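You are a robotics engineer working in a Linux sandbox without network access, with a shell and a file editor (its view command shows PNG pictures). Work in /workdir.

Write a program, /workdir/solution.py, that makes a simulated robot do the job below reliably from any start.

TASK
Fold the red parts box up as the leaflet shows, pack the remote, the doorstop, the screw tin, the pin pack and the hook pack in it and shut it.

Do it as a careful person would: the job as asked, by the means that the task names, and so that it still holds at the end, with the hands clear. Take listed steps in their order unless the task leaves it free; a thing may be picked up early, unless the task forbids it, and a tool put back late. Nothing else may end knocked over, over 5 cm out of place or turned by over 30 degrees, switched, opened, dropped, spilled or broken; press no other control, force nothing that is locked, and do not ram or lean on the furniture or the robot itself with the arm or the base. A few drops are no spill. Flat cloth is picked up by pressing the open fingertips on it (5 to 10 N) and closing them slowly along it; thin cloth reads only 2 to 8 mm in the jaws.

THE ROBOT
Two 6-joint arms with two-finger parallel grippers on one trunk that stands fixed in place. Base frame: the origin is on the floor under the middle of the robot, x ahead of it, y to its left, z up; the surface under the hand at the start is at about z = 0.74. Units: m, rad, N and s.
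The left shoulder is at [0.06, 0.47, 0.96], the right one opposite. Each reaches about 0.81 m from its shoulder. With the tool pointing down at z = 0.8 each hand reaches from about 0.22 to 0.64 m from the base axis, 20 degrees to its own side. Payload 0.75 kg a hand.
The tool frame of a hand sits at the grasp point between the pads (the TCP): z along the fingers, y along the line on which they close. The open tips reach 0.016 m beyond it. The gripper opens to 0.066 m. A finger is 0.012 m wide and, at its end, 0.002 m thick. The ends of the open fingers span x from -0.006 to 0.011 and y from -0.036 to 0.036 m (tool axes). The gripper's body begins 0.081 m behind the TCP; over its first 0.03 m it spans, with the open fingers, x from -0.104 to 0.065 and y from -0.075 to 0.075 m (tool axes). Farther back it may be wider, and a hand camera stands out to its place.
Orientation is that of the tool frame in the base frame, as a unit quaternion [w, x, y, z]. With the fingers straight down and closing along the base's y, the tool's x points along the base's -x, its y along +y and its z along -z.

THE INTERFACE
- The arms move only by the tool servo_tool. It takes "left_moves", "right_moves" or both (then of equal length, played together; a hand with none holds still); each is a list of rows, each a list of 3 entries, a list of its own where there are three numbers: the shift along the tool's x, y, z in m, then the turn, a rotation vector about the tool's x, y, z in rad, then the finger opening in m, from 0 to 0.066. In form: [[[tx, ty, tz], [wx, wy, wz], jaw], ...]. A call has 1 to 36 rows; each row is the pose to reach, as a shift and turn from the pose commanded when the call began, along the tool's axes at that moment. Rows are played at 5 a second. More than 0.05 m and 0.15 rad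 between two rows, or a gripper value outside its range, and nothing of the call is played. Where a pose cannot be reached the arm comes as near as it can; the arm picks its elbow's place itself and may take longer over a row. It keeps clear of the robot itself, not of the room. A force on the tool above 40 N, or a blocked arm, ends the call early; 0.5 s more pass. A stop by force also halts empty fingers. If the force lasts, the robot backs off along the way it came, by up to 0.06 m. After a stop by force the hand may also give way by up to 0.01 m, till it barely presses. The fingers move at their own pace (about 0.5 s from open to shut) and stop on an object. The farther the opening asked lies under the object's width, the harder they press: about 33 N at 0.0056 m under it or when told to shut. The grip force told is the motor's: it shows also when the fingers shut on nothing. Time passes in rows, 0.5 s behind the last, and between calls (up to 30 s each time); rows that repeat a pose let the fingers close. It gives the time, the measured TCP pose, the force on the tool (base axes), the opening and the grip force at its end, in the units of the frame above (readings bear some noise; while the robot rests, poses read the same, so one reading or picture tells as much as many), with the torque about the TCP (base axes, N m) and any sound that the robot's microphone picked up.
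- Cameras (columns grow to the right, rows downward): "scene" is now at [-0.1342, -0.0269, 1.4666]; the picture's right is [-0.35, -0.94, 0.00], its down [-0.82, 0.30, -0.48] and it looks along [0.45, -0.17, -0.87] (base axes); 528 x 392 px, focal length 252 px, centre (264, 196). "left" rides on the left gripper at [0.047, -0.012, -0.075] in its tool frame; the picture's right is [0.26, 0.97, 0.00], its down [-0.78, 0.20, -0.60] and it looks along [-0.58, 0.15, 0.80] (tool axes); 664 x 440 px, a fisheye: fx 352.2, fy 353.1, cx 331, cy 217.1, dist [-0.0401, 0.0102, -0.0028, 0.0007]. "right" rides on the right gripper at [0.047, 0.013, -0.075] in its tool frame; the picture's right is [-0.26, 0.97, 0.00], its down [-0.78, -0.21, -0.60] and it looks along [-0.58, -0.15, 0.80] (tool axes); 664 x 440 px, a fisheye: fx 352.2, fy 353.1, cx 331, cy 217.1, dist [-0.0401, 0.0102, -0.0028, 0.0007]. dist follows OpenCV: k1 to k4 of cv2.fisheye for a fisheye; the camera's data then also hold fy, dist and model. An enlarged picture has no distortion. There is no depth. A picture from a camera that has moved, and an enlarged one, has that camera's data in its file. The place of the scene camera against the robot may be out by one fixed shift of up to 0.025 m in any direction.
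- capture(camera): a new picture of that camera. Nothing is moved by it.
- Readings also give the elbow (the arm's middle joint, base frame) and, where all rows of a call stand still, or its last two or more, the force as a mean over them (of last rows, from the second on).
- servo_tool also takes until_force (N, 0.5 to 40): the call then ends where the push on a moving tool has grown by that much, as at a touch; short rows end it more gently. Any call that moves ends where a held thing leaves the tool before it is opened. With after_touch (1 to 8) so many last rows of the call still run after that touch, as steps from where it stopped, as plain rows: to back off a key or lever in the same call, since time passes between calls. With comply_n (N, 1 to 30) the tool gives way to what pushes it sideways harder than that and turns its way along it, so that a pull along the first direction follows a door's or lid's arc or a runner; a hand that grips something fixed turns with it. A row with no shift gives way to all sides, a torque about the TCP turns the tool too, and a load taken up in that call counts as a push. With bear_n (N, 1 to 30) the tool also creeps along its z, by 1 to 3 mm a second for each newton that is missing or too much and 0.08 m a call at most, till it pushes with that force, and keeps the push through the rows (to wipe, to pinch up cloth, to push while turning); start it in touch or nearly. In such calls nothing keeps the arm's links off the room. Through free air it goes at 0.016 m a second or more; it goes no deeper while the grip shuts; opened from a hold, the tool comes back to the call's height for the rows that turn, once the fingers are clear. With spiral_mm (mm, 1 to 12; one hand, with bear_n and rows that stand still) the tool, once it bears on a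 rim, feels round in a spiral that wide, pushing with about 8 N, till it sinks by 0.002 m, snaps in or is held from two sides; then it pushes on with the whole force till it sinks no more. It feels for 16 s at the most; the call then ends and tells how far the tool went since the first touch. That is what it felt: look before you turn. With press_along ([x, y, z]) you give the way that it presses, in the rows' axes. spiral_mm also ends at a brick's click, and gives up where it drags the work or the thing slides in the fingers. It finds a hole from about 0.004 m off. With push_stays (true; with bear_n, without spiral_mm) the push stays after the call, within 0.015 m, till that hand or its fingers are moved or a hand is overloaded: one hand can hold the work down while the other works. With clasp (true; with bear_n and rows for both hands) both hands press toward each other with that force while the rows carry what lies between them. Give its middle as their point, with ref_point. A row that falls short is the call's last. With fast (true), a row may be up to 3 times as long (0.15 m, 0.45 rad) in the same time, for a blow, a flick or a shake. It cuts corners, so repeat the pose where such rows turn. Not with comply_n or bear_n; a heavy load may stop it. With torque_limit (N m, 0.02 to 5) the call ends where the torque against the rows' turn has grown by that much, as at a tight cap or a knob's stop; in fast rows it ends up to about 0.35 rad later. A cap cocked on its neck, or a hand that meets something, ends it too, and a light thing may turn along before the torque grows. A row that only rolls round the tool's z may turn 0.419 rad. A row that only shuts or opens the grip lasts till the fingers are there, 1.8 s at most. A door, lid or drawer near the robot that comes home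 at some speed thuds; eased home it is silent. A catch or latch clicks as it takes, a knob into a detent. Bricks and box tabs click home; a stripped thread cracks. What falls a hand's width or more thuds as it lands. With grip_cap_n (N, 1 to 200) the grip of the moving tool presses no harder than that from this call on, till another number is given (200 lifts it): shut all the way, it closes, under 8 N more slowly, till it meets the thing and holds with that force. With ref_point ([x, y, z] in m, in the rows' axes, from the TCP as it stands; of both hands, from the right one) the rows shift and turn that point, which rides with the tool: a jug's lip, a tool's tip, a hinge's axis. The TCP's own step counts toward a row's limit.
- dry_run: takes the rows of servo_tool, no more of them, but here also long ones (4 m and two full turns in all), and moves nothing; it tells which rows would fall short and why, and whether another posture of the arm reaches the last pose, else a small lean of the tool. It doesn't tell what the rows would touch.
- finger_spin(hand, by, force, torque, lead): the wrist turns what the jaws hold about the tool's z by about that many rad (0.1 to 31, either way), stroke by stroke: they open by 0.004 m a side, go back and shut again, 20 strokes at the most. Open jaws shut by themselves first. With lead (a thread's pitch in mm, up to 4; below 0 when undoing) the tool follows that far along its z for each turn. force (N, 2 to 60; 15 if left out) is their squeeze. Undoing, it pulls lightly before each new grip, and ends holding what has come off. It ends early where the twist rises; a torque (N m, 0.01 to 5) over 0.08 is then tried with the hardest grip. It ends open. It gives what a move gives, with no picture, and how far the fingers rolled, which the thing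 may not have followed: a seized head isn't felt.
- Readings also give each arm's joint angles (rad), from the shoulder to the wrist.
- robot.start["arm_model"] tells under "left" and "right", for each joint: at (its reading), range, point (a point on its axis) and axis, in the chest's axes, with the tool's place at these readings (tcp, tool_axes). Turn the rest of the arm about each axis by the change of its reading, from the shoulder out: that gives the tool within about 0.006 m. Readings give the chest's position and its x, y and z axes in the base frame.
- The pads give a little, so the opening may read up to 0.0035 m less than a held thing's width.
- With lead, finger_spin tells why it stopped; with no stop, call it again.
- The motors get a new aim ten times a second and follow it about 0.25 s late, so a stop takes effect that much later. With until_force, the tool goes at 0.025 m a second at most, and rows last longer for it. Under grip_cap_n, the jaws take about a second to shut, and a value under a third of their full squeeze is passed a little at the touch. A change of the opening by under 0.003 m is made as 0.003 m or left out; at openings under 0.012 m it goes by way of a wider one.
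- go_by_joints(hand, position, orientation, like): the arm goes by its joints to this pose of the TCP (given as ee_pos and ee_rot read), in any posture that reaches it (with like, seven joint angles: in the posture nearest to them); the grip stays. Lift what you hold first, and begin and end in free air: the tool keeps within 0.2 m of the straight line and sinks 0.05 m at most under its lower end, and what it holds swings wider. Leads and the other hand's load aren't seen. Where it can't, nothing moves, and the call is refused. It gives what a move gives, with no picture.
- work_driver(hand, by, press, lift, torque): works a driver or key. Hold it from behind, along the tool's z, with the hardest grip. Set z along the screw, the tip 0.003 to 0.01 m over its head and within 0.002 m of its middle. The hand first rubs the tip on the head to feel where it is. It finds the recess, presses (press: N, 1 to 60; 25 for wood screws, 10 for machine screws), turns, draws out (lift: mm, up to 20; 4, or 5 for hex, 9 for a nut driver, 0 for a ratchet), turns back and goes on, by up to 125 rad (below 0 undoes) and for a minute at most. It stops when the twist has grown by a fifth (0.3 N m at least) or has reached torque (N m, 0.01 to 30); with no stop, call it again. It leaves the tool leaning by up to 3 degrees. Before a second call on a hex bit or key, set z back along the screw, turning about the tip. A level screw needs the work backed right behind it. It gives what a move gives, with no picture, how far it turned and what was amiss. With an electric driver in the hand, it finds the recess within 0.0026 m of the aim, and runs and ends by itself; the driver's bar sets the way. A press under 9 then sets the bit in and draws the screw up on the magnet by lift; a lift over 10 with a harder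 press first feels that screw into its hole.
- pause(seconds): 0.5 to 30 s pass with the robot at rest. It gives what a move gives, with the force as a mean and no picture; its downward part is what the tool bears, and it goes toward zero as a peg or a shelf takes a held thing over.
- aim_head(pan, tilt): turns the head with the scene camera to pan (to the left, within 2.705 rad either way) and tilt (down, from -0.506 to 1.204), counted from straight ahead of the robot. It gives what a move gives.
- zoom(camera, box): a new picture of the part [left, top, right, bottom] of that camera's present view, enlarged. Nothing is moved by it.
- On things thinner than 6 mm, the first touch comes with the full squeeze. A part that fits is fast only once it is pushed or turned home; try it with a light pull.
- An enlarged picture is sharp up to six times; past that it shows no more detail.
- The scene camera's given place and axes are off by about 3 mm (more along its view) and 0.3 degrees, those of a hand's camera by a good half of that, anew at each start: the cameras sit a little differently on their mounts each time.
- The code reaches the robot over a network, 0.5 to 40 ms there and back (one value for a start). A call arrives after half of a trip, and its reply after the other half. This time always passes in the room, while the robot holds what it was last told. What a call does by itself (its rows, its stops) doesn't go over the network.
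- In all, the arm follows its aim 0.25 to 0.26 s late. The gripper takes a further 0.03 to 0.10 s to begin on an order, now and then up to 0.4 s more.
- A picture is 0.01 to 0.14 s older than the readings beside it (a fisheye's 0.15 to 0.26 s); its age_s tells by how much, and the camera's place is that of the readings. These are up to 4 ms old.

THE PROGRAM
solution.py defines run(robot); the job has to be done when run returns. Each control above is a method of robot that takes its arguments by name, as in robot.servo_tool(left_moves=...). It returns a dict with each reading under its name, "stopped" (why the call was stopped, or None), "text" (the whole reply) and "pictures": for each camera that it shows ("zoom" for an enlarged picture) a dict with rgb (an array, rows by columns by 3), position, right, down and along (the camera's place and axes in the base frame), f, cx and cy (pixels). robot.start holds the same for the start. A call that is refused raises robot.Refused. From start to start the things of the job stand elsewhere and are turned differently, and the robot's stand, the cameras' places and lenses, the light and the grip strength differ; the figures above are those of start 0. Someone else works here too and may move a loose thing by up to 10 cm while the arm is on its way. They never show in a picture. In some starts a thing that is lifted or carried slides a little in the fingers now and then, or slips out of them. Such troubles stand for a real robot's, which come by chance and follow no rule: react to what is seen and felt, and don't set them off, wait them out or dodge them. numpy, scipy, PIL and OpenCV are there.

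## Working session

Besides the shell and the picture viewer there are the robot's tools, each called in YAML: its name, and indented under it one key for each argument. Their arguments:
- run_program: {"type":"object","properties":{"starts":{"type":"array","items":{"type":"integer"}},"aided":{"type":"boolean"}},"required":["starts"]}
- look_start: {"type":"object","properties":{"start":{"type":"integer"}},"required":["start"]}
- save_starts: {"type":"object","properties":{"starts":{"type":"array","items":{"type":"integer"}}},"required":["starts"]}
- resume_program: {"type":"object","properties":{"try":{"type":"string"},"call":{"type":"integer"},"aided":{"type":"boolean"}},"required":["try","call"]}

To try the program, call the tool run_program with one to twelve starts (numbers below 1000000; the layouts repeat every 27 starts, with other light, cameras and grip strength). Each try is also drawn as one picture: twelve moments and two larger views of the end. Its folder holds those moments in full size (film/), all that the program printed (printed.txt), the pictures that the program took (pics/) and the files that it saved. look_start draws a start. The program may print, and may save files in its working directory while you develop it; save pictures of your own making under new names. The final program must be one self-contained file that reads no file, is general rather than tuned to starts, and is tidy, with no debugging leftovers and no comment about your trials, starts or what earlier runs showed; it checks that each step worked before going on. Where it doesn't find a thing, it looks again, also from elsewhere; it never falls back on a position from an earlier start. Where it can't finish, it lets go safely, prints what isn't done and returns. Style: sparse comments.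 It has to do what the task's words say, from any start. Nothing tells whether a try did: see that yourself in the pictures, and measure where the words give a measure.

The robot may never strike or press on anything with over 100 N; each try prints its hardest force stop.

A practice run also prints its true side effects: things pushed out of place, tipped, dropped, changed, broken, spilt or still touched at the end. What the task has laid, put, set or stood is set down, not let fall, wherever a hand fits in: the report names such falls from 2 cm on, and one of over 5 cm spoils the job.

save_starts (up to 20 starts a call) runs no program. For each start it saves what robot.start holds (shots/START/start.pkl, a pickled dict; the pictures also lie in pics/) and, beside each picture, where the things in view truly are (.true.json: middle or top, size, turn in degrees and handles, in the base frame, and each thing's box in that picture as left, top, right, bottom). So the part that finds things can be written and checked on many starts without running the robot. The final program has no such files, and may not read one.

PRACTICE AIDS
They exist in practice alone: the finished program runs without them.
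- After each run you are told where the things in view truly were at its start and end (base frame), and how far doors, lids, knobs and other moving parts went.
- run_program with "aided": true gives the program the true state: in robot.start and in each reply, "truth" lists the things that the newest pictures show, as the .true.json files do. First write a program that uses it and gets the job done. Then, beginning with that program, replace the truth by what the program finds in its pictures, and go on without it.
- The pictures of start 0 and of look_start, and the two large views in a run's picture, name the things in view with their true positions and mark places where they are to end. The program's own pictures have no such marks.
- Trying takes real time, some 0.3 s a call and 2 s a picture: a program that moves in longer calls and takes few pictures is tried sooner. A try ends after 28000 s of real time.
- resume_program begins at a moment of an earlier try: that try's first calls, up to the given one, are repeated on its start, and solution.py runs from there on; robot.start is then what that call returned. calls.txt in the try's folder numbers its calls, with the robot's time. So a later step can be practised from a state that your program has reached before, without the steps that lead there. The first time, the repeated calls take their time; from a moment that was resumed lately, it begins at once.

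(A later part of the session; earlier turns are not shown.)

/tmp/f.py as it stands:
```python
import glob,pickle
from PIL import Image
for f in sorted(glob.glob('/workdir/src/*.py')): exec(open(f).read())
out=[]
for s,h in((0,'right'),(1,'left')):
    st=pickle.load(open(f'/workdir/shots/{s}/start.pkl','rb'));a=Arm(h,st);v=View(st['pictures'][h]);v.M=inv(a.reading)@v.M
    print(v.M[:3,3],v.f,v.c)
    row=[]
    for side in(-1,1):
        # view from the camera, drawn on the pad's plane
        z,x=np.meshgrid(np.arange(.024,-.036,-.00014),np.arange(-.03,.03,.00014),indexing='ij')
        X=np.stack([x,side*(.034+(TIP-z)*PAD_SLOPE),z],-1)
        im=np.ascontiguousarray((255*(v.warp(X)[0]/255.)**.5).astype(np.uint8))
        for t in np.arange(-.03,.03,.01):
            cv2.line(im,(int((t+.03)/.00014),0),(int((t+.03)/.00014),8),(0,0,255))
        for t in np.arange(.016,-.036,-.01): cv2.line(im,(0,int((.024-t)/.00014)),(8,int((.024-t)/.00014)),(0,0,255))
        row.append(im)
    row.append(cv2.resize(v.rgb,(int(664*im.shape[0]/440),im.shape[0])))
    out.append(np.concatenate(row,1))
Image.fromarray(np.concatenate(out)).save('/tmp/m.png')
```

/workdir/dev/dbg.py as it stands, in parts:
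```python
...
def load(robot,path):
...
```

```bash
cd /workdir && cat src/50_fold.py src/60_front.py
```

```text
WIDE = OPEN + GAP
HOVER = 0.12
PRESS, FIRM = 21, 26
# Angle to which a crease is folded, and where it then comes to rest.
FOLDED, RESTS = [12, 30, 60, 75, 135, 150, 180], [0, 10, 25, 35, 76, 87, 110]
LENGTH = {'near': WALL, 'far': WALL, 'inner': INNER_END - INNER, 'near wing': WING_END - WING, 'far wing': WING_END - WING,
          'flap': FLAP_END - FLAP}


class Section:
    """A panel's cross-section in its crease's frame, as its fold's angle changes."""

    def __init__(self, box, name):
        rim = [(RIM - FRONT, 0), (INNER - RIM, box.angle['top']), (0.003, box.angle['top'] + box.angle['inner'])]
        self.links = rim if name == 'front' else [(LENGTH[name], 0)]

    def least_lean(self, angle, inset):
        """The lean at which the inner finger clears the inner wall, which rides on the front wall."""
        if len(self.links) == 1:
            return 0
        a = angle + self.links[-1][1]
        y, z = self(angle)[1] + (INNER_END - INNER) * np.array([cosd(a), sind(a)])
        return np.degrees(np.arctan2(0.006 - y - inset, z)) - 5

    def __call__(self, angle):
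        """Its outer face, and the corner that a finger's pad takes hold of."""
        p, outer = np.zeros(2), []
        for length, more in self.links:
            a = angle + more
            way, off = np.array([cosd(a), sind(a)]), CARD / 2 * np.array([sind(a), -cosd(a)])
            outer += [p + off + way * t for t in np.linspace(0, length, int(length / 0.0005))]
            p = p + way * length
        return np.array(outer), outer[-1] if len(self.links) > 1 else p - off


def tip_height(lean):
    return CARD / 2 + 0.002 * max(sind(lean), 0)


def in_hand(points, inset, lean):
    """Across and up the fingers, from the tip that stands on the parent panel."""
    p = points - [-inset, tip_height(lean)]
    return p @ [cosd(lean), sind(lean)], p @ [-sind(lean), cosd(lean)]


def gap_for(section, angle, inset, lean):
    outer, end = section(angle)
    across, up = in_hand(np.r_[outer, [end]], inset, lean)
    return np.max((across - up * PAD_SLOPE)[up > min(0, up.max() - 1e-4)])


def rolling_way(section, rest, inset, tilt, most=36):
    """(angle, lean, gap) while the panel's edge sticks to the outer finger and the hand rolls."""
    angles = np.arange(rest, 110, 0.5)
    ends = np.array([section(a)[1] for a in angles])
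    bite = in_hand(ends[0], inset, tilt)[1]
    way = [(angles[abs(in_hand(ends, inset, lean)[1] - bite).argmin()], lean) for lean in np.linspace(tilt, most, 14)]
    return [(angle, lean, gap_for(section, angle, inset, lean)) for angle, lean in way]


def sliding_way(section, rest, inset, target, most=40):
    """(angle, lean, gap) while the closing outer finger pushes the panel over."""
    radius, lean, way = min(0.8 * inset, 0.03), 0, []
    for angle in np.linspace(rest, target, int(abs(target - rest) / 5) + 2):
        if way and angle > 55:
            lean = min(np.degrees(np.arctan2(radius * sind(angle), inset + radius * cosd(angle))), lean + 4.5, most)
        lean = max(lean, section.least_lean(angle, inset)) if way else 0
        across, up = in_hand(section(angle)[1], inset, lean)
        if way and across + up * PAD_SLOPE < 0.002:
            break
        way.append((angle, lean, gap_for(section, angle, inset, lean)))
    return way


def stand(C, inset, lean, gap, rise, flip, side=0):
    """The hand with one fingertip at inset inside the crease C."""
    R = turn(EX, lean) @ turn(EY, side) @ axes(-EZ, flip * EY)
    return C @ pose([0, -inset, tip_height(lean) + rise] - R @ [0.003, -flip * gap / 2, TIP], R)


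def tips_at(p, R):
    return pose(p - R @ [0.003, 0, TIP], R)


def lifted(M, height):
    return pose([0, 0, height]) @ M


def pushing(M, point, force):
    return np.r_[force, np.cross(point - M[:3, 3], force)]


def easiest(arm, *groups):
    """Of (choice, way of poses) pairs, the choice that the arm follows best, with its first joints.
    A later group counts only where the earlier ones are hard to follow."""
    best = (-np.inf,)
    for options in groups:
        best = max([best] + [(*arm.posture(way)[::-1], choice) for choice, way in options], key=lambda o: o[0])
        if best[0] > 0.1:
            break
    if best[0] < 0:
        raise Failed('a place is out of reach')
    return best[2], best[1]


def withdraw(rig, arm, jaw=OPEN):
    """Open where the hand stands and leave along the fingers."""
    here = arm.goal
    rig.move(arm, [(here, jaw)] * 3, grip_cap_n=200)
    out = here @ pose([0, 0, -0.06])
    rig.move(arm, [out, lifted(out, max(TABLE + HOVER + TIP - out[2, 3], 0))], step=0.02)


def pry(rig, arm, box, name, target, hold=0, tilt=-2.5, along=0, hand_over=None):
    """One fingertip stands inside the crease while the other finger takes the panel's edge up and over."""
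    section, rest, press = Section(box, name), box.angle[name], PRESS
    reach, height = section(rest)[0].max(0)
    slack, clear = (0.001, 0.055) if name == 'front' else (0.0055, 0.008)
    inset = min(WIDE - slack - reach, 0.05)
    C, tilt = box.crease(name) @ pose([along, 0, 0]), tilt if rest < 4 else -1
    (flip, swerve), q = easiest(arm, *[[((flip, swerve), [stand(C, inset, 0, WIDE, HOVER, flip)] + [
        stand(C, inset, lean, 0.05, 0, flip, swerve * max(lean, 0)) for lean in (-5, 15, 23, 31, 40)])
        for flip in (1, -1) for swerve in {amount, -amount}] for amount in (0, 0.35, 0.5)])
    print('flip', flip, swerve)
    more_press = 0

    def pressing(lean, gap, under=0., force=None):
        side = swerve * max(lean, 0)
        M = stand(C, inset, lean, min(gap, WIDE), 0.004 * abs(sind(side)), flip, side)
        force = (force or press) + more_press
        return M, gap - GAP - under, pushing(M, apply(C, [0, -inset, 0]), -force * EZ - 2 * C[:3, 1])

    def roll(way, under, force=None, **options):
        rig.move(arm, [pressing(lean, gap, under, force) for _, lean, gap in way], step=0.008, **options)

    outside = inset - (0.0055 - slack) * 1.5
    rig.travel(arm, stand(C, outside, 0, WIDE, HOVER, flip), q)
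    rig.move(arm, [(stand(C, outside, tilt, WIDE, rise, flip), OPEN) for rise in (height + clear, 0.008)], step=0.02,
             grip_cap_n=200)
    rig.settle(arm)
    try:
        rig.move(arm, [stand(C, inset, tilt, WIDE, 0.004, flip), pressing(tilt, WIDE, 0, 18)], step=0.004)
        S(rig, arm, C, 'touch', flip)
        more_press = np.clip(25 - arm.force[2], -8, 0)
        for _ in range(6):
            if rest > (33 if name == "front" else 45):
                break
            gap, press = gap_for(section, rest, inset, tilt), PRESS
            rig.move(arm, [pressing(tilt, gap, gap - gap_for(section, 55, inset, tilt))] * 5, grip_cap_n=12 if rest < 10 else 9)
            S(rig, arm, C, f'pinch {tilt:.1f} {rest:.0f} {gap - GAP:.4f}', flip)
            if arm.width + GAP < gap_for(section, 42, inset, tilt) and rest > 15:
                rest = 50
                break
            press += np.clip(FIRM - arm.force[2], 0, 14) * (rest < 10)
            if rest < 4:
                more = np.clip(arm.width + GAP - gap, 0.001 - inset, 0.006)
                C, inset = C @ pose([0, more, 0]), inset + more
            way = rolling_way(section, rest, inset, tilt)
            roll(way[:1] * 2 + way, 0.008)
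            S(rig, arm, C, 'want %.0f/%.0f/%.4f' % (*way[-1][:2], way[-1][2] - GAP), flip)
            slipped = arm.squeeze < 2
            roll([(0, lean, gap + 0.005) for _, lean, gap in way[:1:-3]] + [(0, -1, WIDE)], 0, 15, twist=0.12)
            if slipped and rest < 12:
                raise Stopped('the edge slipped')
            rest, tilt = min(np.interp(way[-1][0], FOLDED, RESTS), 30), -1
        else:
            raise Stopped('the edge sticks')
        way = sliding_way(section, rest, inset, target)
        roll(way + way[-1:], 0.001, PRESS, grip_cap_n=12)
        if hold:
            rig.read(rig.robot.pause(seconds=hold))
        S(rig, arm, C, 'want %.0f/%.0f/%.4f' % (*way[-1][:2], way[-1][2] - GAP), flip)
        if hand_over:
            hand_over()
            rig.move(arm, [(stand(C, inset, way[-1][1], WIDE, 0.002, flip), OPEN)] * 2
                     + [stand(C, 0.061, 0, WIDE, rise, flip) for rise in (0.004, 0.072)], grip_cap_n=200)
            return flip
        back = [(0, lean, gap + 0.005) for angle, lean, gap in way[::-2] if angle > way[-1][0] / 2]
        roll(way[-1:] + back + [(0, 5, back[-1][2] + 0.005)], 0, 9, twist=0.12, grip_cap_n=200)
        rig.move(arm, [stand(C, inset, 0, arm.jaw + GAP, rise, flip) for rise in (0.004, HOVER)], step=0.025)
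    except Stopped:
        withdraw(rig, arm)
    S(rig, arm, C, 'left', flip)


def wall_grip(box, name, along, flip, bite=0.025):
    """The hand on a standing wall, from above."""
    C, angle = box.crease(name), box.angle[name]
    up = C[:3, :3] @ [0, cosd(angle), sind(angle)]
    return tips_at(apply(C, [along, -0.0034 * (name == 'front'), 0]) + up * (WALL - bite), axes(-up, flip * C[:3, 1]))


def shift_box(rig, arm, box, name, B):
    """Slide the box to B by a standing wall."""
    ways = [[lifted(M, HOVER), M, B @ inv(box.B) @ M] for M in (wall_grip(box, name, 0, flip) for flip in (1, -1))]
    (above, start, end), q = easiest(arm, [(way, way) for way in ways])
    rig.travel(arm, above, q)
    rig.move(arm, [(start @ pose([0, 0, -0.04]), 0.03), start], grip_cap_n=200)
    rig.move(arm, [(start, 0)] * 5, grip_cap_n=18)
    rig.move(arm, [lifted(start, 0.002), lifted(end, 0.002), end], step=0.008, twist=0.04)
    withdraw(rig, arm, 0.03)
    box.B = B


def hold_down(rig, arm, p):
    """Press the shut fingertips on a flat part of the card."""
    for tilt in (15, 25, 33, 40):
        ways = [[tips_at(p + EZ * rise, leaning(arm, p, tilt, spin)) for rise in (0.1, -0.02, 0)] for spin in (90, -90)]
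        (q, ease), way = max(((arm.posture(way), way) for way in ways), key=lambda o: o[0][1] > 0.03)
        if ease > 0.03:
            break
    rig.travel(arm, way[0], q)
    rig.move(arm, [(lifted(way[2], 0.01), 0.003), (way[2], 0.003, pushing(way[2], p, -13 * EZ))], grip_cap_n=200)


def lift_off(rig, arm, height=0.1):
    rig.move(arm, [arm.goal, lifted(arm.goal, height)], step=0.025)


def ear_grip(box, name, angle, flip, bite=0.015, radius=0.035):
    """The hand on an ear from above, holding its wall about upright."""
    wall, held = PANELS[name][0], Box(box.B)
    held.angle[wall] = np.interp(angle, [0, 60], [90, 85])
    C, up = held.crease(name), held.frames()[wall][:3, :3] @ PANELS[wall][2]
    way, normal = C[:3, :3] @ [0, cosd(angle), sind(angle)], C[:3, :3] @ [0, -sind(angle), cosd(angle)]
    return tips_at(C[:3, 3] + up * (0.0247 - bite) + way * radius, axes(-up, flip * normal))


def fold_ear(rig, arm, box, name, target):
    """Take a standing ear from above and turn it about its crease."""
    rest = box.angle[name]
    angles = np.linspace(rest, target, int((target - rest) / 6) + 2)
    ways = [[ear_grip(box, name, a, flip) for a in angles] for flip in (1, -1)]
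    way, q = easiest(arm, [(way, [lifted(way[0], HOVER)] + way[::5] + way[-1:]) for way in ways])
    rig.travel(arm, lifted(way[0], 0.08), q)
    rig.move(arm, [(way[0] @ pose([0, 0, -0.03]), 0.05), way[0]], grip_cap_n=200)
    rig.move(arm, [(way[0], 0)] * 5, grip_cap_n=20)
    print('   grip', arm.width, arm.force, tstr(rig.reply), 'D405', inv(box.B)[:3, :3] @ -way[0][:3, 0])
    back = [M for M, a in zip(way, angles) if a > np.interp(target, FOLDED, RESTS)][::-1]
    rig.move(arm, way + way[-1:] * 20 + back, twist=0.12)
    withdraw(rig, arm, 0.025)


def straddle(C, y, z, gap, flip, lean=0, side=0):
    """The hand across the crease C, its inner fingertip at (y, z) in the crease's frame."""
    return stand(C, -y, lean, gap, z - tip_height(lean), flip, side)


def rolled(angle):
    """Where the inner fingertip is and how far the jaws are open when the inner wall points this way."""
    top = np.interp(angle, [233, 257, 270], [0, 45, 65])
    hinge = np.array([0, RIM - FRONT]) + (INNER - RIM) * np.array([-sind(top), cosd(top)])
    tip = hinge + 0.042 * np.array([cosd(angle), sind(angle)]) + CARD / 2 * np.array([sind(angle), -cosd(angle)])
    across, up = [CARD / 2, RIM - FRONT + (INNER - RIM) * (top < 20)] - tip
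    return *tip, max(across - up * PAD_SLOPE, 0.008)


def roll_front(rig, box):
    """The left hand keeps the raised front wall up while the right one regrips, rolls the inner wall in and pinches."""
    left, right = rig.arms
    C = box.crease('front')
    near, far = C @ pose([-0.075, 0, 0]), C @ pose([0.05, 0, 0])
    ways = [[straddle(near, -0.022, z, 0.042, flip, -42, -15) for z in (0.15, 0.075, 0.044)] for flip in (1, -1)]
    (above, over, down), q = easiest(left, [(way, way) for way in ways])
    away = pose(C[:3, :3] @ [-0.03, 0.08, 0.02]) @ above
    rig.travel(left, away, q)

    def hand_over():
        rig.move(left, [(pose(C[:3, :3] @ [0, 0.03, 0.03]) @ over, 0.04), over], grip_cap_n=200)
        rig.settle(left)
        rig.move(left, [down], step=0.005)
    flip = pry(rig, right, box, 'front', 87, along=0.05, hand_over=hand_over)
    y, z, gap = rolled(212)
    rig.move(right, [straddle(far, y - 0.002, height, WIDE, flip) for height in (0.072, 0.052)], step=0.01)
    rig.move(right, [(straddle(far, y - 0.002, 0.048, gap + 0.004, flip), gap + GAP),
                     (straddle(far, y, z, gap, flip), gap - GAP)], step=0.004)
    rig.move(left, [(left.goal, 0.05), left.goal @ pose([0, 0, -0.08]), away, pose([0, 0.1, 0.03]) @ away], step=0.02)
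    way = [(straddle(far, y, z, gap, flip), gap - GAP) for y, z, gap in map(rolled, range(220, 271, 10))]
    rig.move(right, [row for row in way for _ in range(3)] + [(way[-1][0], 0)] * 4, step=0.004)


def press_home(rig, box):
    """While the right hand pinches the rolled wall, the left one presses on its rim till both tabs click."""
    left, right = rig.arms
    M = right.where()
    rig.move(right, [(M, 0, pushing(M, M[:3, 3], -12 * EZ))] * 4, grip_cap_n=8)
    C, before = box.crease('front'), rig.clicks
    for inward in (0.006, 0.004, 0.008):
        p = apply(C, [-0.08, -inward, 0.058])
        ways = [[tips_at(p + step, C[:3, :3] @ turn(EX, -tilt) @ turn(EY, -15) @ axes(-EZ, -EX))
                 for step in ([0, 0.1, 0.08], 0.025 * EZ, -0.04 * EZ, 0 * EZ)] for tilt in range(2, 13, 2)]
        away, above, _, down = way = next((way for way in ways if left.posture(way)[1] > 0.05), ways[-1])
        rig.travel(left, away, left.posture(way)[0])
        rig.move(left, [(above, 0.003)] + [lifted(down, 0.006)] * 3, grip_cap_n=200)
        rig.settle(left)
        try:
            for force in (15, 22, 28, 34, 40, 46):
                rig.move(left, [(down, 0.003, pushing(down, p, -force * EZ))] * 5)
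                show(rig, left, f'{force}', C);print(tstr(rig.reply))
                if rig.clicks >= before + 2:
                    break
        except Stopped:
            pass
        rig.move(left, [above, away], step=0.025)
        if rig.clicks >= before + 2:
            break
    park(rig, left)
    withdraw(rig, right, 0.03)
```

```bash
cd /workdir && cat src/70_lid.py dev/dbg.py go.sh last.sh; cat /tmp/pre.py
```

```text
def hold_box(rig, box):
    """The left hand takes the near wall and keeps the box down."""
    arm, M = rig.left, wall_grip(box, 'near', 0.035, 1, 0.022)
    p, across = apply(M, [0.003, 0, TIP]), box.B[:3, 0]
    for tilt in (15, 22, 29, 36, 43):
        grips = [tips_at(p, turn(across, -tilt) @ M[:3, :3] @ turn(EZ, spin)) for spin in (0, 180)]
        grip = min(grips, key=lambda G: G[:3, 0] @ box.B[:3, 1])
        q, ease = arm.posture([lifted(grip, 0.07), lifted(grip, -0.03)])
        if ease > 0.03:
            break
    print('hold tilt', tilt, ease)
    rig.travel(arm, lifted(grip, 0.07), q)
    rig.move(arm, [(lifted(grip, 0.035), 0.025), grip], grip_cap_n=200)
    rig.move(arm, [(grip, 0)] * 4 + [(grip, 0, pushing(grip, p, -15 * EZ))] * 2)


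def swung(box, back, lid=0):
    other = Box(box.B)
    other.angle = {**box.angle, 'back': back, 'lid': lid}
    return other


def raise_lid(rig, box):
    """Carry the lid up by its far wing, which may turn between the pads."""
    arm, ways = rig.right, []
    angles = np.linspace(box.angle['back'], 90, 16)
    for flip in (1, -1):
        way = []
        for a in angles:
            wing = swung(box, min(a, 90), max(a - 90, 0)).frames()['far wing']
            p = apply(wing, [WING + 0.024, -0.24, CARD / 2])
            way.append(tips_at(p, turn(box.B[:3, 0], -0.55 * a) @ axes(-EZ, flip * box.B[:3, 0])))
        ways.append((way, [lifted(way[0], 0.08)] + way[::3]))
        print(arm.posture(ways[-1][1]), -way[0][:3, 0])
    way, q = easiest(arm, ways)
    rig.travel(arm, lifted(way[0], 0.08), q)
    rig.move(arm, [(lifted(way[0], 0.03), 0.03), way[0]], grip_cap_n=200)
    rig.move(arm, [(way[0], 0)] * 5, grip_cap_n=15)
    for k in range(0, 16, 4):
        rig.move(arm, way[k:k + 4])
        show(rig, arm, 'lift');look(rig, box.B, (0, -.06, .1), .18)
    rig.read(rig.robot.pause(seconds=5))
    rig.move(arm, [M for M, a in zip(way, angles) if a > 35][::-1])
    withdraw(rig, arm, 0.03)


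def on_rim(box, lean):
    """The left fingertips across the front rim, rocking on their outer corners."""
    C = box.crease('front')
    R = C[:3, :3] @ turn(EX, -lean) @ axes(-EZ, -EX)
    corner = apply(C, [-0.04, -0.002, 0.0565])
    return pose(corner - R @ [-0.001, 0, TIP], R), corner


def hold_rim(rig, box, lean=40):
    """The left hand's fingertips keep the box down by its front rim, leaning out of the lid's way."""
    arm, (down, p) = rig.left, on_rim(box, lean)
    above = down @ pose([0, 0, -0.08])
    print('rim D405', -down[:3, 0], arm.posture([above, down, on_rim(box, 10)[0]]))
    rig.travel(arm, above, arm.posture([above, down])[0])
    rig.move(arm, [(lifted(down, 0.01), 0.03), lifted(down, 0.005)], grip_cap_n=200)
    rig.settle(arm)
    rig.move(arm, [(down, 0.03), (down, 0.03, pushing(down, p, -12 * EZ))])


def lid_push(box, back, lid, flip, depth=0.):
    """The open fingertips on the lid's outside."""
    p = apply(swung(box, back, lid).frames()['lid'], [0.02, -FLAP + np.interp(back + lid, [90, 150], [0.025, 0.05]), depth])
    lean = np.interp(back + lid, [90, 170], [50, 30])
    return tips_at(p, turn(box.B[:3, 0], lean) @ axes(-EZ, flip * box.B[:3, 0]))


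def shut_lid(rig, box):
    arm, rest = rig.right, box.angle['back']
    steps = [(a, 0) for a in np.linspace(rest, 90, 8)] + [(90, a) for a in np.linspace(8, 28, 3)]
    way = [lid_push(box, *s, 1, -0.003) for s in steps]
    start = lid_push(box, rest, 0, 1, -0.03)
    hold_box(rig, box)
    rig.travel(arm, pose(box.B[:3, :3] @ [0, -0.06, 0.08]) @ start, arm.posture([start] + way)[0])
    rig.move(arm, [(pose(box.B[:3, :3] @ [0, -0.04, 0]) @ start, 0.05), start], grip_cap_n=200)
    rig.move(arm, way)
    rig.read(rig.robot.pause(seconds=4))
    look(rig, box.B, (0, -.0, .06), .16)
    rig.move(arm, way[:2:-1])
    look(rig, box.B, (0, -.0, .06), .16)
    withdraw(rig, rig.left, 0.025)
    true_box(rig, box)
    save(rig, 'broken', B=box.B, angle=box.angle)
    hold_rim(rig, box);show(rig, rig.left, 'rim', box.B)
    steps = [(60, 10), (70, 15), (80, 22), (88, 34)] + [(90, a) for a in np.linspace(42, 90, 9)]
    way = [lid_push(box, *s, 1, -0.003) for s in steps]
    for k in range(len(way)):
        rig.move(arm, way[k:k + 1], step=0.01)
        if k > 1:
            show(rig, arm, str(steps[k]));look(rig, box.B, (0, -.0, .06), .16)
        if k == 8:
            rig.move(rig.left, [rig.left.goal, rig.left.goal @ pose([0, 0, -0.1])])
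            park(rig, rig.left)
    p = apply(way[-1], [0.003, 0, TIP])
    for f in (6, 12):
        rig.move(arm, [(way[-1], 0.05, pushing(way[-1], p, -f * EZ))] * 4)
        show(rig, arm, str(f));look(rig, box.B, (0, -.0, .06), .16)
    rig.read(rig.robot.pause(seconds=8))
    for h in (0.005, 0.015, 0.04):
        rig.move(arm, [lifted(way[-1], h)], step=0.005)
        look(rig, box.B, (0, -.0, .06), .16)
    lift_off(rig, arm)


import pickle, json, os
np.set_printoptions(precision=4, suppress=True, linewidth=200)
def show(rig,arm,tag='',B=None):
    M=arm.where();G=arm.goal;p=apply(M,EZ*TIP);g=apply(G,EZ*TIP)
    if B is not None: p=apply(inv(B),p);g=apply(inv(B),g)
    s=[k+': '+str(v) for k,v in rig.reply.items() if 'sound' in k or 'heard' in k]
    print(f"{tag:8s} t={rig.clock:.0f} {arm.name[0]} tip",np.round(p*1000,1),'off',np.round((p-g)*1000,1),'rot',np.round(np.degrees(logrot(M[:3,:3]@G[:3,:3].T)),1),'F',arm.force,'w',arm.width,arm.squeeze,*s)
def truth(r,B=None):
    o=[]
    for t in r.get('truth',[]):
        if t['name']=='red parts box': o.append(f"box {t['centre']} yaw {t['yaw']} tilt {t['tilt']}")
        elif 'now' in t and 'red parts' in t['name']: o.append(f"{t['name'][14:]}={t['now']:.0f}") if abs(t['now'])>.4 else 0
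    print('   TRUTH','; '.join(o))
class Counting:
    def __init__(s,robot,n=0): s._r=robot;s.n=n;s.start=robot.start;s.Refused=robot.Refused
    def __getattr__(s,k):
        if k.startswith('_'): raise AttributeError(k)
        f=getattr(s._r,k)
        def g(**kw):
            s.n+=1;r=f(**kw)
            if k in('servo_tool','go_by_joints'):
                h=kw.get('hand') or ('left' if 'left_moves' in kw else 'right');w,x,y,z=r[h+'_ee_rot'];Rm=Rotation.from_quat([x,y,z,w]).as_matrix()
                open('trace.txt','a').write(f"{s.n} t={r['clock']:.0f} {k[:5]} {h[0]} n={len(kw.get(h+'_moves',[]))} p={np.round(np.array(r[h+'_ee_pos'])*1000)} z={np.round(Rm[:,2],2)} w={r[h+'_grip_width']} {r[h+'_finger_force']} F={r[h+'_ft_force']} | {tstr(r)}\n")
            if r.get('stopped'): print('STOP',s.n,k,r['stopped'])
            for l in r.get('text','').split('\n'):
                if k in('servo_tool','go_by_joints','pause') and not l.startswith(('clock','left_','right_','chest','head pan','right joints allow','left joints allow','stops so far','stopped in')): print('NOTE',s.n,l,[x for x in r if not x.startswith(('clock','left','right','chest','head','text','truth','pictures','stopped'))])
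            return r
        return g
def _enc(o):
    if isinstance(o,Arm): return ('ARM',dict(o.__dict__))
    return o
def save(rig,name,**extra):
    d={k:v for k,v in rig.__dict__.items() if k not in('robot','left','right','arms','wide','last')}
    w=dict(rig.wide.__dict__);w.pop('arm',None)
    pickle.dump((rig.robot.n,d,[dict(a.__dict__) for a in rig.arms],w,rig.robot.start,extra),open(f'ck_{name}.pkl','wb'))
    print('CHECKPOINT',name,'call',rig.robot.n)
def load(robot,path):
    n,d,arms,w,start,extra=pickle.load(open(path,'rb'))
    robot=Counting(robot,n);robot.start=start
    rig=Rig.__new__(Rig);rig.clicks=0;rig.__dict__.update(d);rig.robot=robot;rig.arms=[]
    for a in arms:
        A=Arm.__new__(Arm);A.push=NO_PUSH;A.__dict__.update(a);rig.arms.append(A)
    rig.left,rig.right=rig.arms
    rig.wide=View.__new__(View);rig.wide.__dict__.update(w)
    return rig,extra
def look(rig,B,c=(0,0,0),r=0.13):
    z=rig.zoom(apply(B,np.array(c)+np.array([[r,r,0],[-r,-r,0],[r,-r,0],[-r,r,0]])));print('      ',tstr(rig.last));return z
def setup(robot):
    robot=Counting(robot);rig=Rig(robot);B=survey(rig);del rig.sightings
    print('scene shift',np.round(rig.scene_shift[:3,3],4),np.degrees(logrot(rig.scene_shift[:3,:3])))
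    return rig,B
def tipat(p,R,y=0): return pose(np.asarray(p)-R@[0.0025,y,TIP],R)
def peek(rig,arm,side=-1,half=60):
    """zoom of the hand camera on a fingertip"""
    v=rig.hand_view(arm) if not hasattr(arm,'tipuv') else None
    if v is not None: arm.mount0=v.mount;arm.tipuv=(v.f,v.c,v.k)
    V=View.__new__(View);V.f,V.c,V.k=arm.tipuv;V.M=arm.mount0
    uv=V.project(np.array([.0025,side*(arm.width/2+.0015),TIP]))
    r=rig.robot.zoom(camera=arm.name,box=[int(uv[0]-half*1.5),int(uv[1]-half),int(uv[0]+half*1.5),int(uv[1]+half)]);truth(r)
TN={'right side':'near','left side':'far','front wall':'front','wall top':'top','inner wall':'inner','back wall':'back','lid':'lid','lid flap':'flap','right lid wing':'near wing','left lid wing':'far wing'}
for a,b in(('right','near'),('left','far')):
    for e_ in('front','back'): TN[f'{a} {e_} ear']=f'{b} {e_} ear'
def angs(r): return {TN[t['name'][14:]]:t['now'] for t in r.get('truth',[]) if 'now' in t and t['name'][14:] in TN}
QUIET=[]
def tstr(r):
    b=[f"{t['centre']} {t['yaw']-180 if t['yaw']>0 else t['yaw']+180:.0f}/{t['tilt']}" for t in r.get('truth',[]) if t['name']=='red parts box']
    return ' '.join(b)+' '+' '.join(f"{''.join(w[0] for w in k.split()) if ' ' in k else k}={v:.0f}" for k,v in sorted(angs(r).items()) if abs(v)>.5 and k not in QUIET)
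def S(rig,arm,C,tag,flip=1):
    p=apply(inv(C)@arm.where(),[.0025,-flip*(arm.width+GAP)/2,TIP]);d=np.degrees(logrot(arm.where()[:3,:3]@arm.goal[:3,:3].T))@C[:3,:3]
    print(f"{tag:22s} anchor",np.round(p*1000,1),'rot',np.round(d,1),'Fz',arm.force[2],'w',arm.width,arm.squeeze,'|',tstr(rig.reply))
def true_box(rig,box,lid=False):
    look_at=apply(box.B,[[.16,.2,0],[-.16,-.37,0],[.16,-.37,0],[-.16,.2,0]])
    if lid: rig.zoom(apply(box.B,[[.14,-.2,0],[-.14,-.37,0],[.14,-.37,0],[-.14,-.2,0]]));box.angle.update(angs(rig.last))
    rig.zoom(look_at);r=rig.last;box.angle.update(angs(r))
    P=[];Q=[]
    for t in r['truth']:
        n=TN.get(t['name'][14:])
        if t['name']=='red parts box': P.append([0,0]);Q.append(t['centre'][:2]);yaw=np.radians(t['yaw']-180)
        elif n in('near','far','front','back'): P.append(PANELS[n][1][:2]);Q.append(t['pivot'][:2])
    P,Q=np.array(P),np.array(Q)
    if len(P)>2:
        a,b=P-P.mean(0),Q-Q.mean(0);yaw=np.arctan2((a[:,0]*b[:,1]-a[:,1]*b[:,0]).sum(),(a*b).sum())
    c=Q.mean(0)-rotvec([0,0,yaw])[:2,:2]@P.mean(0)
    T=flat_pose(*c,yaw)
    if not hasattr(rig,'true_off'): rig.true_off=box.B@inv(T)
    box.B=rig.true_off@T;return box
def astr(box): return f"{np.round(box.B[:2,3],3)} {np.degrees(yaw_of(box.B)):.1f} "+' '.join(f"{k}={v:.0f}" for k,v in box.angle.items() if abs(v)>.5 and k not in QUIET)
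#!/bin/bash
cd /workdir; cat src/*.py dev/dbg.py dev/$1.py > solution.py; python3 -m py_compile solution.py
#!/bin/bash
# last.sh cols n : print log of last run and montage of its last n pictures
cd /workdir; d=$(ls -td runs/* | head -1); echo $d; [ -n "$3" ] && tail -n $3 $d/printed.txt
python3 mont.py $1 $(ls $d/pics/*.png | sort -V | tail -n $2)
import glob
src=''.join(open(f).read() for f in sorted(glob.glob('/workdir/src/*.py')))+open('/workdir/dev/dbg.py').read()
exec(src)
class Dummy:
    start=None;Refused=Exception
def trail(arm,way):
    q,e=arm.posture(way);print('ease',round(float(e),2))
    for M in way:
        q,m=arm.solve(M,q);print('  ',np.round(M[:3,3],3),np.round(q,2),round(m,4))
```

```bash
cd /workdir && for f in e19 e20 e21 e22 e23 e24 e26; do echo "#### $f"; cat dev/$f.py; done; ls runs; ls runs/053_start4; 
```

```text
#### e19
def raise_wall(rig,box,name,final,enough,hold=4,first=115):
    for k in range(6):
        b=box.angle[name]
        if b>=enough: break
        pry(rig,rig.right,box,name,final if b>45 else first,hold*(b>45),tilt=(-2.5,-2,-3)[k%3])
        true_box(rig,box);print(tstr(rig.last))
def run(robot):
    rig,x=load(robot,'/workdir/runs/041_start4/ck_walls.pkl');L,R=rig.arms;box=Box(x['B']);true_box(rig,box)
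    hold_down(rig,L,apply(box.B,[-.07,.185,CARD]));show(rig,L,'hold',box.B)
    for name,t in(('near back ear',160),('far back ear',160),('far front ear',150),('near front ear',150)):
        if name=='near front ear':
            park(rig,R);lift_off(rig,L);hold_down(rig,L,apply(box.B,[.07,.185,CARD]));show(rig,L,'hold',box.B)
        fold_ear(rig,R,box,name,t)
        true_box(rig,box);print(tstr(rig.last));show(rig,L,'hold',box.B)
    lift_off(rig,L);park(rig,L)
    save(rig,'ears',B=box.B)
    QUIET.extend(['near back ear','far back ear'])
    raise_wall(rig,box,'inner',170,84,first=125)
    save(rig,'inner',B=box.B)
    for k in range(4):
        if box.angle['front']>33: break
        pry(rig,R,box,'front',80,2)
        true_box(rig,box);print(tstr(rig.last))
    save(rig,'front',B=box.B)
    look(rig,box.B,(0,.05,0),.16)
#### e20
def run(robot):
    rig,x=load(robot,'/workdir/runs/042_start4/ck_front.pkl');L,R=rig.arms;box=Box(x['B']);true_box(rig,box)
    QUIET.extend(['near back ear','far back ear'])
    flip,away=roll_front(rig,box)
    true_box(rig,box)
    C=box.crease('front')@pose([0.05,0,0])
    y,z,gap=rolled(212,0)
    print(y,z,gap)
    rig.move(R,[straddle(C,y-0.002,0.072,WIDE,flip),straddle(C,y-0.002,0.052,WIDE,flip)],step=0.01)
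    rig.move(R,[(straddle(C,y-0.002,0.048,gap+.004,flip),gap+.002),(straddle(C,y,z,gap,flip),gap-GAP)],step=0.004)
    S(rig,R,C,'taken',flip);look(rig,box.B,(0,.09,.05),.12)
    rig.move(L,[(L.goal,0.05),L.goal@pose([0,0,-0.08]),away],step=0.02)
    S(rig,R,C,'alone',flip);look(rig,box.B,(0,.09,.05),.12)
    save(rig,'taken',B=box.B,flip=flip)
    for a in (220,230,240,250,260,270):
        y,z,gap=rolled(a,0)
        rig.move(R,[(straddle(C,y,z,gap,flip),gap-GAP)]*2,step=0.004)
        S(rig,R,C,f'{a} {y:.4f} {z:.4f} {gap:.4f}',flip)
    look(rig,box.B,(0,.09,.05),.12)
    rig.move(R,[(R.goal,0)]*4)
    S(rig,R,C,'pinch',flip)
    look(rig,box.B,(0,.09,.05),.12)
    save(rig,'pinched',B=box.B,flip=flip)
#### e21
def run(robot):
    rig,x=load(robot,'/workdir/runs/044_start4/ck_pinched.pkl');L,R=rig.arms;box=Box(x['B']);true_box(rig,box);flip=x['flip']
    QUIET.extend(['near back ear','far back ear'])
    rig.move(L,[pose([0,.1,.03])@L.goal])
    M=R.where();M2=pose([-0.005,0.115,0])@M
    rig.move(R,[lifted(M,.002),lifted(M2,.002),M2],step=.008)
    rig.move(R,[(M2,0,pushing(M2,M2[:3,3],-12*EZ))]*4,grip_cap_n=8)
    box.B=pose([-0.005,0.115,0])@box.B;true_box(rig,box)
    C=box.crease('front')@pose([0.05,0,0]);C0=box.crease('front')
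    S(rig,R,C,f'light',flip)
    save(rig,'moved',B=box.B,flip=flip)
    p=apply(C0,[-0.065,-0.004,0.058])
    for tilt in (10,14,18,22):
        Rm=C0[:3,:3]@turn(EX,-tilt)@turn(EY,-12)@axes(-EZ,EX)
        ways=[[tips_at(p+EZ*rise,Rm@turn(EZ,s)) for rise in (0.04,-0.03,0)] for s in (0,180)]
        way=max(ways,key=lambda w:-w[0][1,0])
        print(tilt,L.posture(way)[1])
        if L.posture(way)[1]>0.03: break
    rig.travel(L,way[0],L.posture(way)[0])
    rig.move(L,[(lifted(way[2],.006),0.003)]*3,grip_cap_n=200);rig.settle(L);show(rig,L,'over',C0)
    try:
      for f in (5,12,20,26,31,36):
        rig.move(L,[(way[2],0.003,pushing(way[2],p,-f*EZ))]*8);show(rig,L,f'{f}',C0);print(tstr(rig.reply))
    except Stopped: pass
    look(rig,box.B,(0,.09,.05),.12)
    rig.move(R,[(R.goal,0.03)]*4,grip_cap_n=200);S(rig,R,C,f'open',flip)
    rig.move(R,[(R.goal,0.066)]*4,grip_cap_n=200);S(rig,R,C,f'open',flip)
    look(rig,box.B,(0,.09,.05),.12)
#### e22
def raise_wall(rig,box,name,final,enough,hold=4,first=115):
    for k in range(6):
        b=box.angle[name]
        if b>=enough: break
        pry(rig,rig.right,box,name,final if b>45 else first,hold*(b>45),tilt=(-2.5,-2,-3)[k%3])
        true_box(rig,box,True);print(astr(box))
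def run(robot):
    rig,x=load(robot,'/workdir/runs/047_start4/ck_moved.pkl');L,R=rig.arms;box=Box(x['B']);true_box(rig,box);flip=x['flip']
    QUIET.extend(['near back ear','far back ear','near front ear','far front ear','near','far'])
    C=box.crease('front')@pose([0.05,0,0]);C0=box.crease('front')
    p=apply(C0,[-0.065,-0.006,0.058])
    Rm=C0[:3,:3]@turn(EX,-10)@turn(EY,-12)@axes(-EZ,EX)
    way=max([[tips_at(p+EZ*rise,Rm@turn(EZ,s)) for rise in (0.04,-0.03,0)] for s in (0,180)],key=lambda w:-w[0][1,0])
    rig.travel(L,way[0],L.posture(way)[0])
    rig.move(L,[(lifted(way[2],.006),0.003)]*3,grip_cap_n=200);rig.settle(L)
    rig.move(L,[(way[2],0.003,pushing(way[2],p,-20*EZ))]*3);show(rig,L,'20',C0);print(tstr(rig.reply))
    M=R.goal
    rig.move(R,[lifted(M,-.014)],step=.002);S(rig,R,C,'slid',flip)
    if not rig.reply.get('heard'):
        rig.move(L,[(way[2],0.003,pushing(way[2],p,-27*EZ))]*3);show(rig,L,'27',C0);print(tstr(rig.reply))
    lift_off(rig,L);park(rig,L);withdraw(rig,R,0.03)
    true_box(rig,box,True);print(astr(box))
    save(rig,'locked',B=box.B)
    QUIET.extend(['front','top','inner'])
    raise_wall(rig,box,'flap',175,97)
    save(rig,'flap',B=box.B)
    raise_wall(rig,box,'far wing',155,88)
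    save(rig,'farwing',B=box.B)
    raise_wall(rig,box,'near wing',155,88)
    save(rig,'wings',B=box.B)
    look(rig,box.B,(0,-.1,0),.26)
#### e23
def raise_wall(rig,box,name,final,enough,hold=4,first=115):
    for k in range(6):
        b=box.angle[name]
        if b>=enough: break
        pry(rig,rig.right,box,name,final if b>45 else first,hold*(b>45),tilt=(-2.5,-2,-3)[k%3])
        true_box(rig,box,True);print(astr(box))
def run(robot):
    rig,x=load(robot,'/workdir/runs/048_start4/ck_farwing.pkl');L,R=rig.arms;box=Box(x['B']);true_box(rig,box,True)
    box.angle.update(front=90,top=80,inner=100,near=89,far=89)
    QUIET.extend(['near back ear','far back ear','near front ear','far front ear','near','far','front','top','inner'])
    shift_box(rig,R,box,'front',flat_pose(.40,-.177,np.radians(6)));true_box(rig,box,True);print(astr(box))
    raise_wall(rig,box,'near wing',150,88)
    shift_box(rig,R,box,'front',flat_pose(.39,-.177,np.radians(0)));true_box(rig,box,True);print(astr(box))
    save(rig,'wings',B=box.B,angle=box.angle)
    park(rig,R)
    hold_box(rig,box);show(rig,L,'hold',box.B);look(rig,box.B,(0,-.1,0),.26)
    raise_lid(rig,box);true_box(rig,box,True);print(astr(box))
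    save(rig,'raised',B=box.B,angle=box.angle)
    shut_lid(rig,box);park(rig,R)
    look(rig,box.B,(0,0,0.03),.15);rig.robot.pause(seconds=10);look(rig,box.B,(0,0,0.03),.15)
#### e24
def raise_wall(rig,box,name,final,enough,hold=4,first=115):
    for k in range(6):
        b=box.angle[name]
        if b>=enough: break
        pry(rig,rig.right,box,name,final if b>45 else first,hold*(b>45),tilt=(-2.5,-2,-3)[k%3])
        true_box(rig,box,True);print(astr(box))
def run(robot):
    rig,x=load(robot,'/workdir/runs/047_start4/ck_moved.pkl');L,R=rig.arms;box=Box(x['B']);true_box(rig,box);flip=x['flip']
    QUIET.extend(['near back ear','far back ear','near front ear','far front ear','near','far'])
    press_home(rig,box)
    true_box(rig,box,True);print(astr(box))
    save(rig,'locked',B=box.B)
    if box.angle['front']<85: return
    QUIET.extend(['front','top','inner'])
    raise_wall(rig,box,'flap',175,97)
    save(rig,'flap',B=box.B)
    raise_wall(rig,box,'far wing',155,88)
    save(rig,'farwing',B=box.B)
    shift_box(rig,R,box,'front',flat_pose(.40,-.177,np.radians(6)));true_box(rig,box,True);print(astr(box))
    raise_wall(rig,box,'near wing',150,88)
    shift_box(rig,R,box,'front',flat_pose(.39,-.177,np.radians(0)));true_box(rig,box,True);print(astr(box))
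    park(rig,R)
    save(rig,'wings',B=box.B,angle=box.angle)
    look(rig,box.B,(0,-.1,0),.26)
    hold_box(rig,box);show(rig,L,'hold',box.B);look(rig,box.B,(0,-.1,0),.26)
    raise_lid(rig,box);true_box(rig,box,True);print(astr(box))
    save(rig,'raised',B=box.B,angle=box.angle)
    shut_lid(rig,box);park(rig,R)
    look(rig,box.B,(0,0,0.03),.15);rig.robot.pause(seconds=10);look(rig,box.B,(0,0,0.03),.15)
#### e26
def raise_wall(rig,box,name,final,enough,hold=4,first=115):
    for k in range(6):
        b=box.angle[name]
        if b>=enough: break
        pry(rig,rig.right,box,name,final if b>45 else first,hold*(b>45),tilt=(-2.5,-2,-3)[k%3])
        true_box(rig,box,True);print(astr(box))
def run(robot):
    rig,x=load(robot,'/workdir/runs/053_start4/ck_wings.pkl');L,R=rig.arms;box=Box(x['B']);box.angle=x['angle'];true_box(rig,box,True)
    print(astr(box))
    QUIET.extend(['near back ear','far back ear','near front ear','far front ear','near','far','front','top','inner'])
    raise_wall(rig,box,'far wing',142,80)
    shift_box(rig,R,box,'front',flat_pose(.39,-.177,np.radians(0)));true_box(rig,box,True);print(astr(box))
    park(rig,R)
    save(rig,'wings',B=box.B,angle=box.angle)
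    look(rig,box.B,(0,-.1,0),.26)
    hold_box(rig,box);show(rig,L,'hold',box.B);look(rig,box.B,(0,-.1,0),.26)
    raise_lid(rig,box);park(rig,R);withdraw(rig,L,.025);park(rig,L);true_box(rig,box,True);print(astr(box))
    save(rig,'raised',B=box.B,angle=box.angle)
    box.angle['back']=box.angle['back'] or 50
    hold_rim(rig,box);show(rig,L,'rim',box.B)
    shut_lid(rig,box);park(rig,R)
    look(rig,box.B,(0,0,0.03),.15);rig.robot.pause(seconds=10);look(rig,box.B,(0,0,0.03),.15)
002_start4
003_start9
004_start9
005_start18
005_start4
005_start9
006_start4
007_start4
008_start4
009_start4
010_start4
011_start4
012_start4
013_start4
014_start4
015_start4
016_start4
017_start4
018_start4
019_start4
020_start4
021_start4
022_start4
023_start4
024_start4
025_start4
026_start4
027_start4
028_start4
029_start4
030_start4
031_start4
032_start4
033_start4
034_start4
035_start4
036_start4
037_start4
038_start4
039_start4
040_start4
041_start4
042_start4
043_start4
044_start4
045_start4
046_start4
047_start4
048_start4
049_start4
050_start4
051_start4
052_start4
053_start4
054_start4
055_start4
056_start4
calls.txt
ck_farwing.pkl
ck_flap.pkl
ck_locked.pkl
ck_raised.pkl
ck_wings.pkl
film
film.png
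pics
printed.txt
solution.py
trace.txt
```

View /workdir/start0/pics/000_scene.png

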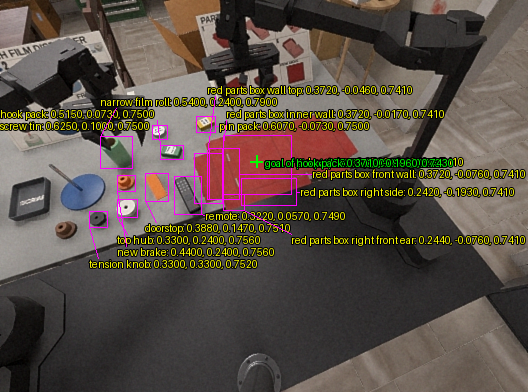

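```bash
cd /workdir && cat runs/056_start4/printed.txt | cut -c1-220 | head -70; python3 - <<'E'
import pickle
T=pickle.load(open('dev/all_truth.pkl','rb'))
for t in T[4]: print({k:v for k,v in t.items() if k not in('box',)})
E
```

```text
hold tilt 15 0.06939018182826984
       [0.393, -0.165, 0.742] 2/0 fw=83 flap=103 lid=26 near=90 nw=92
       [0.393, -0.165, 0.742] 2/0 fw=83 flap=103 lid=12 near=90
CHECKPOINT broken call 571
rim D405 [-0.0277  0.7655 -0.6428] (array([0.9122, 0.5262, 1.6244, 0.8084, 0.5122, 1.8817]), np.float64(0.18459671660893262))
rim      t=1059 l tip [-40.2  89.1  58.4] off [-0.2  0.4 -0.2] rot [-0.   0.1 -0.1] F [-0.6  2.6 14.6] w 0.0308 0.1
(80, 22) t=1064 r tip [ 411.8 -242.7  932.1] off [ 0.6 -0.9 -0.7] rot [-0.3  0.   0.1] F [-8.5 -3.   1.1] w 0.0504 0.1
       [0.393, -0.165, 0.742] 2/0 fw=83 flap=102 lid=17 near=90
(88, 34) t=1065 r tip [ 411.3 -194.4  909. ] off [ 1.9 -2.1 -0.5] rot [-0.1  0.   0.1] F [-8.9 -5.   1.8] w 0.0504 0.2
       [0.393, -0.165, 0.742] 2/0 fw=83 flap=102 lid=30 near=90
(90, np.float64(42.0)) t=1066 r tip [ 410.4 -175.4  893.7] off [ 1.7 -1.3  0.8] rot [-0.  -0.4 -0.1] F [-8.6 -5.7  3.1] w 0.0504 0.1
       [0.393, -0.165, 0.741] 2/0 fw=83 flap=102 lid=40 near=90
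(90, np.float64(48.0)) t=1068 r tip [ 410.4 -166.9  882.7] off [ 1.9 -0.9  0.7] rot [ 0.  -0.1 -0. ] F [-9.  -5.   2.7] w 0.0504 0.2
       [0.393, -0.165, 0.741] 2/0 fw=85 flap=102 lid=46 near=90
(90, np.float64(54.0)) t=1068 r tip [ 410.  -159.5  871.6] off [ 1.8 -0.3  1.1] rot [ 0.2  0.1 -0.2] F [-8.4 -4.3  1.9] w 0.0504 0.0
       [0.393, -0.165, 0.741] 2/0 fw=86 flap=102 lid=52 nw=92
(90, np.float64(60.0)) t=1069 r tip [ 409.5 -154.1  859.8] off [ 1.5 -0.2  1.3] rot [-0.1 -0.1  0. ] F [-8.6 -5.9  2.4] w 0.0504 0.1
       [0.393, -0.165, 0.741] 2/0 fw=87 flap=102 lid=58 nw=92
(90, np.float64(66.0)) t=1070 r tip [ 409.4 -147.9  848.4] off [ 1.6 -0.2  1.1] rot [ 0.1  0.1 -0.3] F [-7.3 -5.6  3.8] w 0.0504 0.0
       [0.393, -0.165, 0.741] 2/0 fw=87 flap=102 lid=64 nw=92
(90, np.float64(72.0)) t=1076 r tip [ 409.3 -143.1  836.4] off [ 1.7 -0.5  0.9] rot [0.  0.1 0.2] F [-7.2 -5.4  3.3] w 0.0504 0.1
       [0.394, -0.164, 0.741] 2/0 far=89 fw=87 flap=102 lid=70 nw=92
(90, np.float64(78.0)) t=1077 r tip [ 409.1 -139.5  825. ] off [ 1.6 -0.7  1.8] rot [ 0.  -0.2 -0.1] F [-7.  -5.3  3.3] w 0.0504 0.2
       [0.394, -0.164, 0.741] 2/0 far=89 fw=87 flap=102 lid=76 nw=92
(90, np.float64(84.0)) t=1078 r tip [ 409.2 -136.8  812.2] off [ 1.8 -0.4  1.7] rot [ 0.4 -0.2 -0. ] F [-6.8 -5.4  4.1] w 0.0504 0.3
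       [0.394, -0.163, 0.741] 2/0 far=89 fw=88 flap=102 lid=83 nw=92
(90, np.float64(90.0)) t=1078 r tip [ 409.2 -135.4  799.8] off [ 1.8 -0.1  2.2] rot [ 0.3 -0.1 -0.2] F [-3.  -4.5  5.1] w 0.0504 0.0
       [0.394, -0.162, 0.741] 2/0 back=90 far=89 fw=88 flap=102 lid=88
6        t=1080 r tip [ 407.5 -136.1  793.9] off [ 0.1 -0.9 -3.7] rot [-0.   0.1 -0. ] F [-2.5 -1.1  3.3] w 0.0501 0.0
       [0.393, -0.163, 0.741] 2/0 back=90 far=89 fw=88 flap=102 lid=92
12       t=1081 r tip [ 406.8 -136.9  792.1] off [-0.5 -1.6 -5.5] rot [-0.5  0.2 -0. ] F [-0.3 -0.7  7.9] w 0.0501 0.1
       [0.393, -0.163, 0.741] 2/0 back=90 far=90 fw=88 flap=102 lid=92
       [0.392, -0.163, 0.741] 2/0 back=89 far=90 fw=88 flap=102 lid=89
       [0.392, -0.163, 0.741] 2/0 far=90 fw=88 flap=102 lid=87 nw=91
       [0.392, -0.163, 0.742] 2/0 far=90 fw=88 flap=102 lid=76 nw=91
       [0.392, -0.163, 0.742] 2/0 
       [0.392, -0.163, 0.742] 2/0 Traceback (most recent call last):
  File "<stdin>", line 3, in <module>
AttributeError: 'str' object has no attribute 'items'
```

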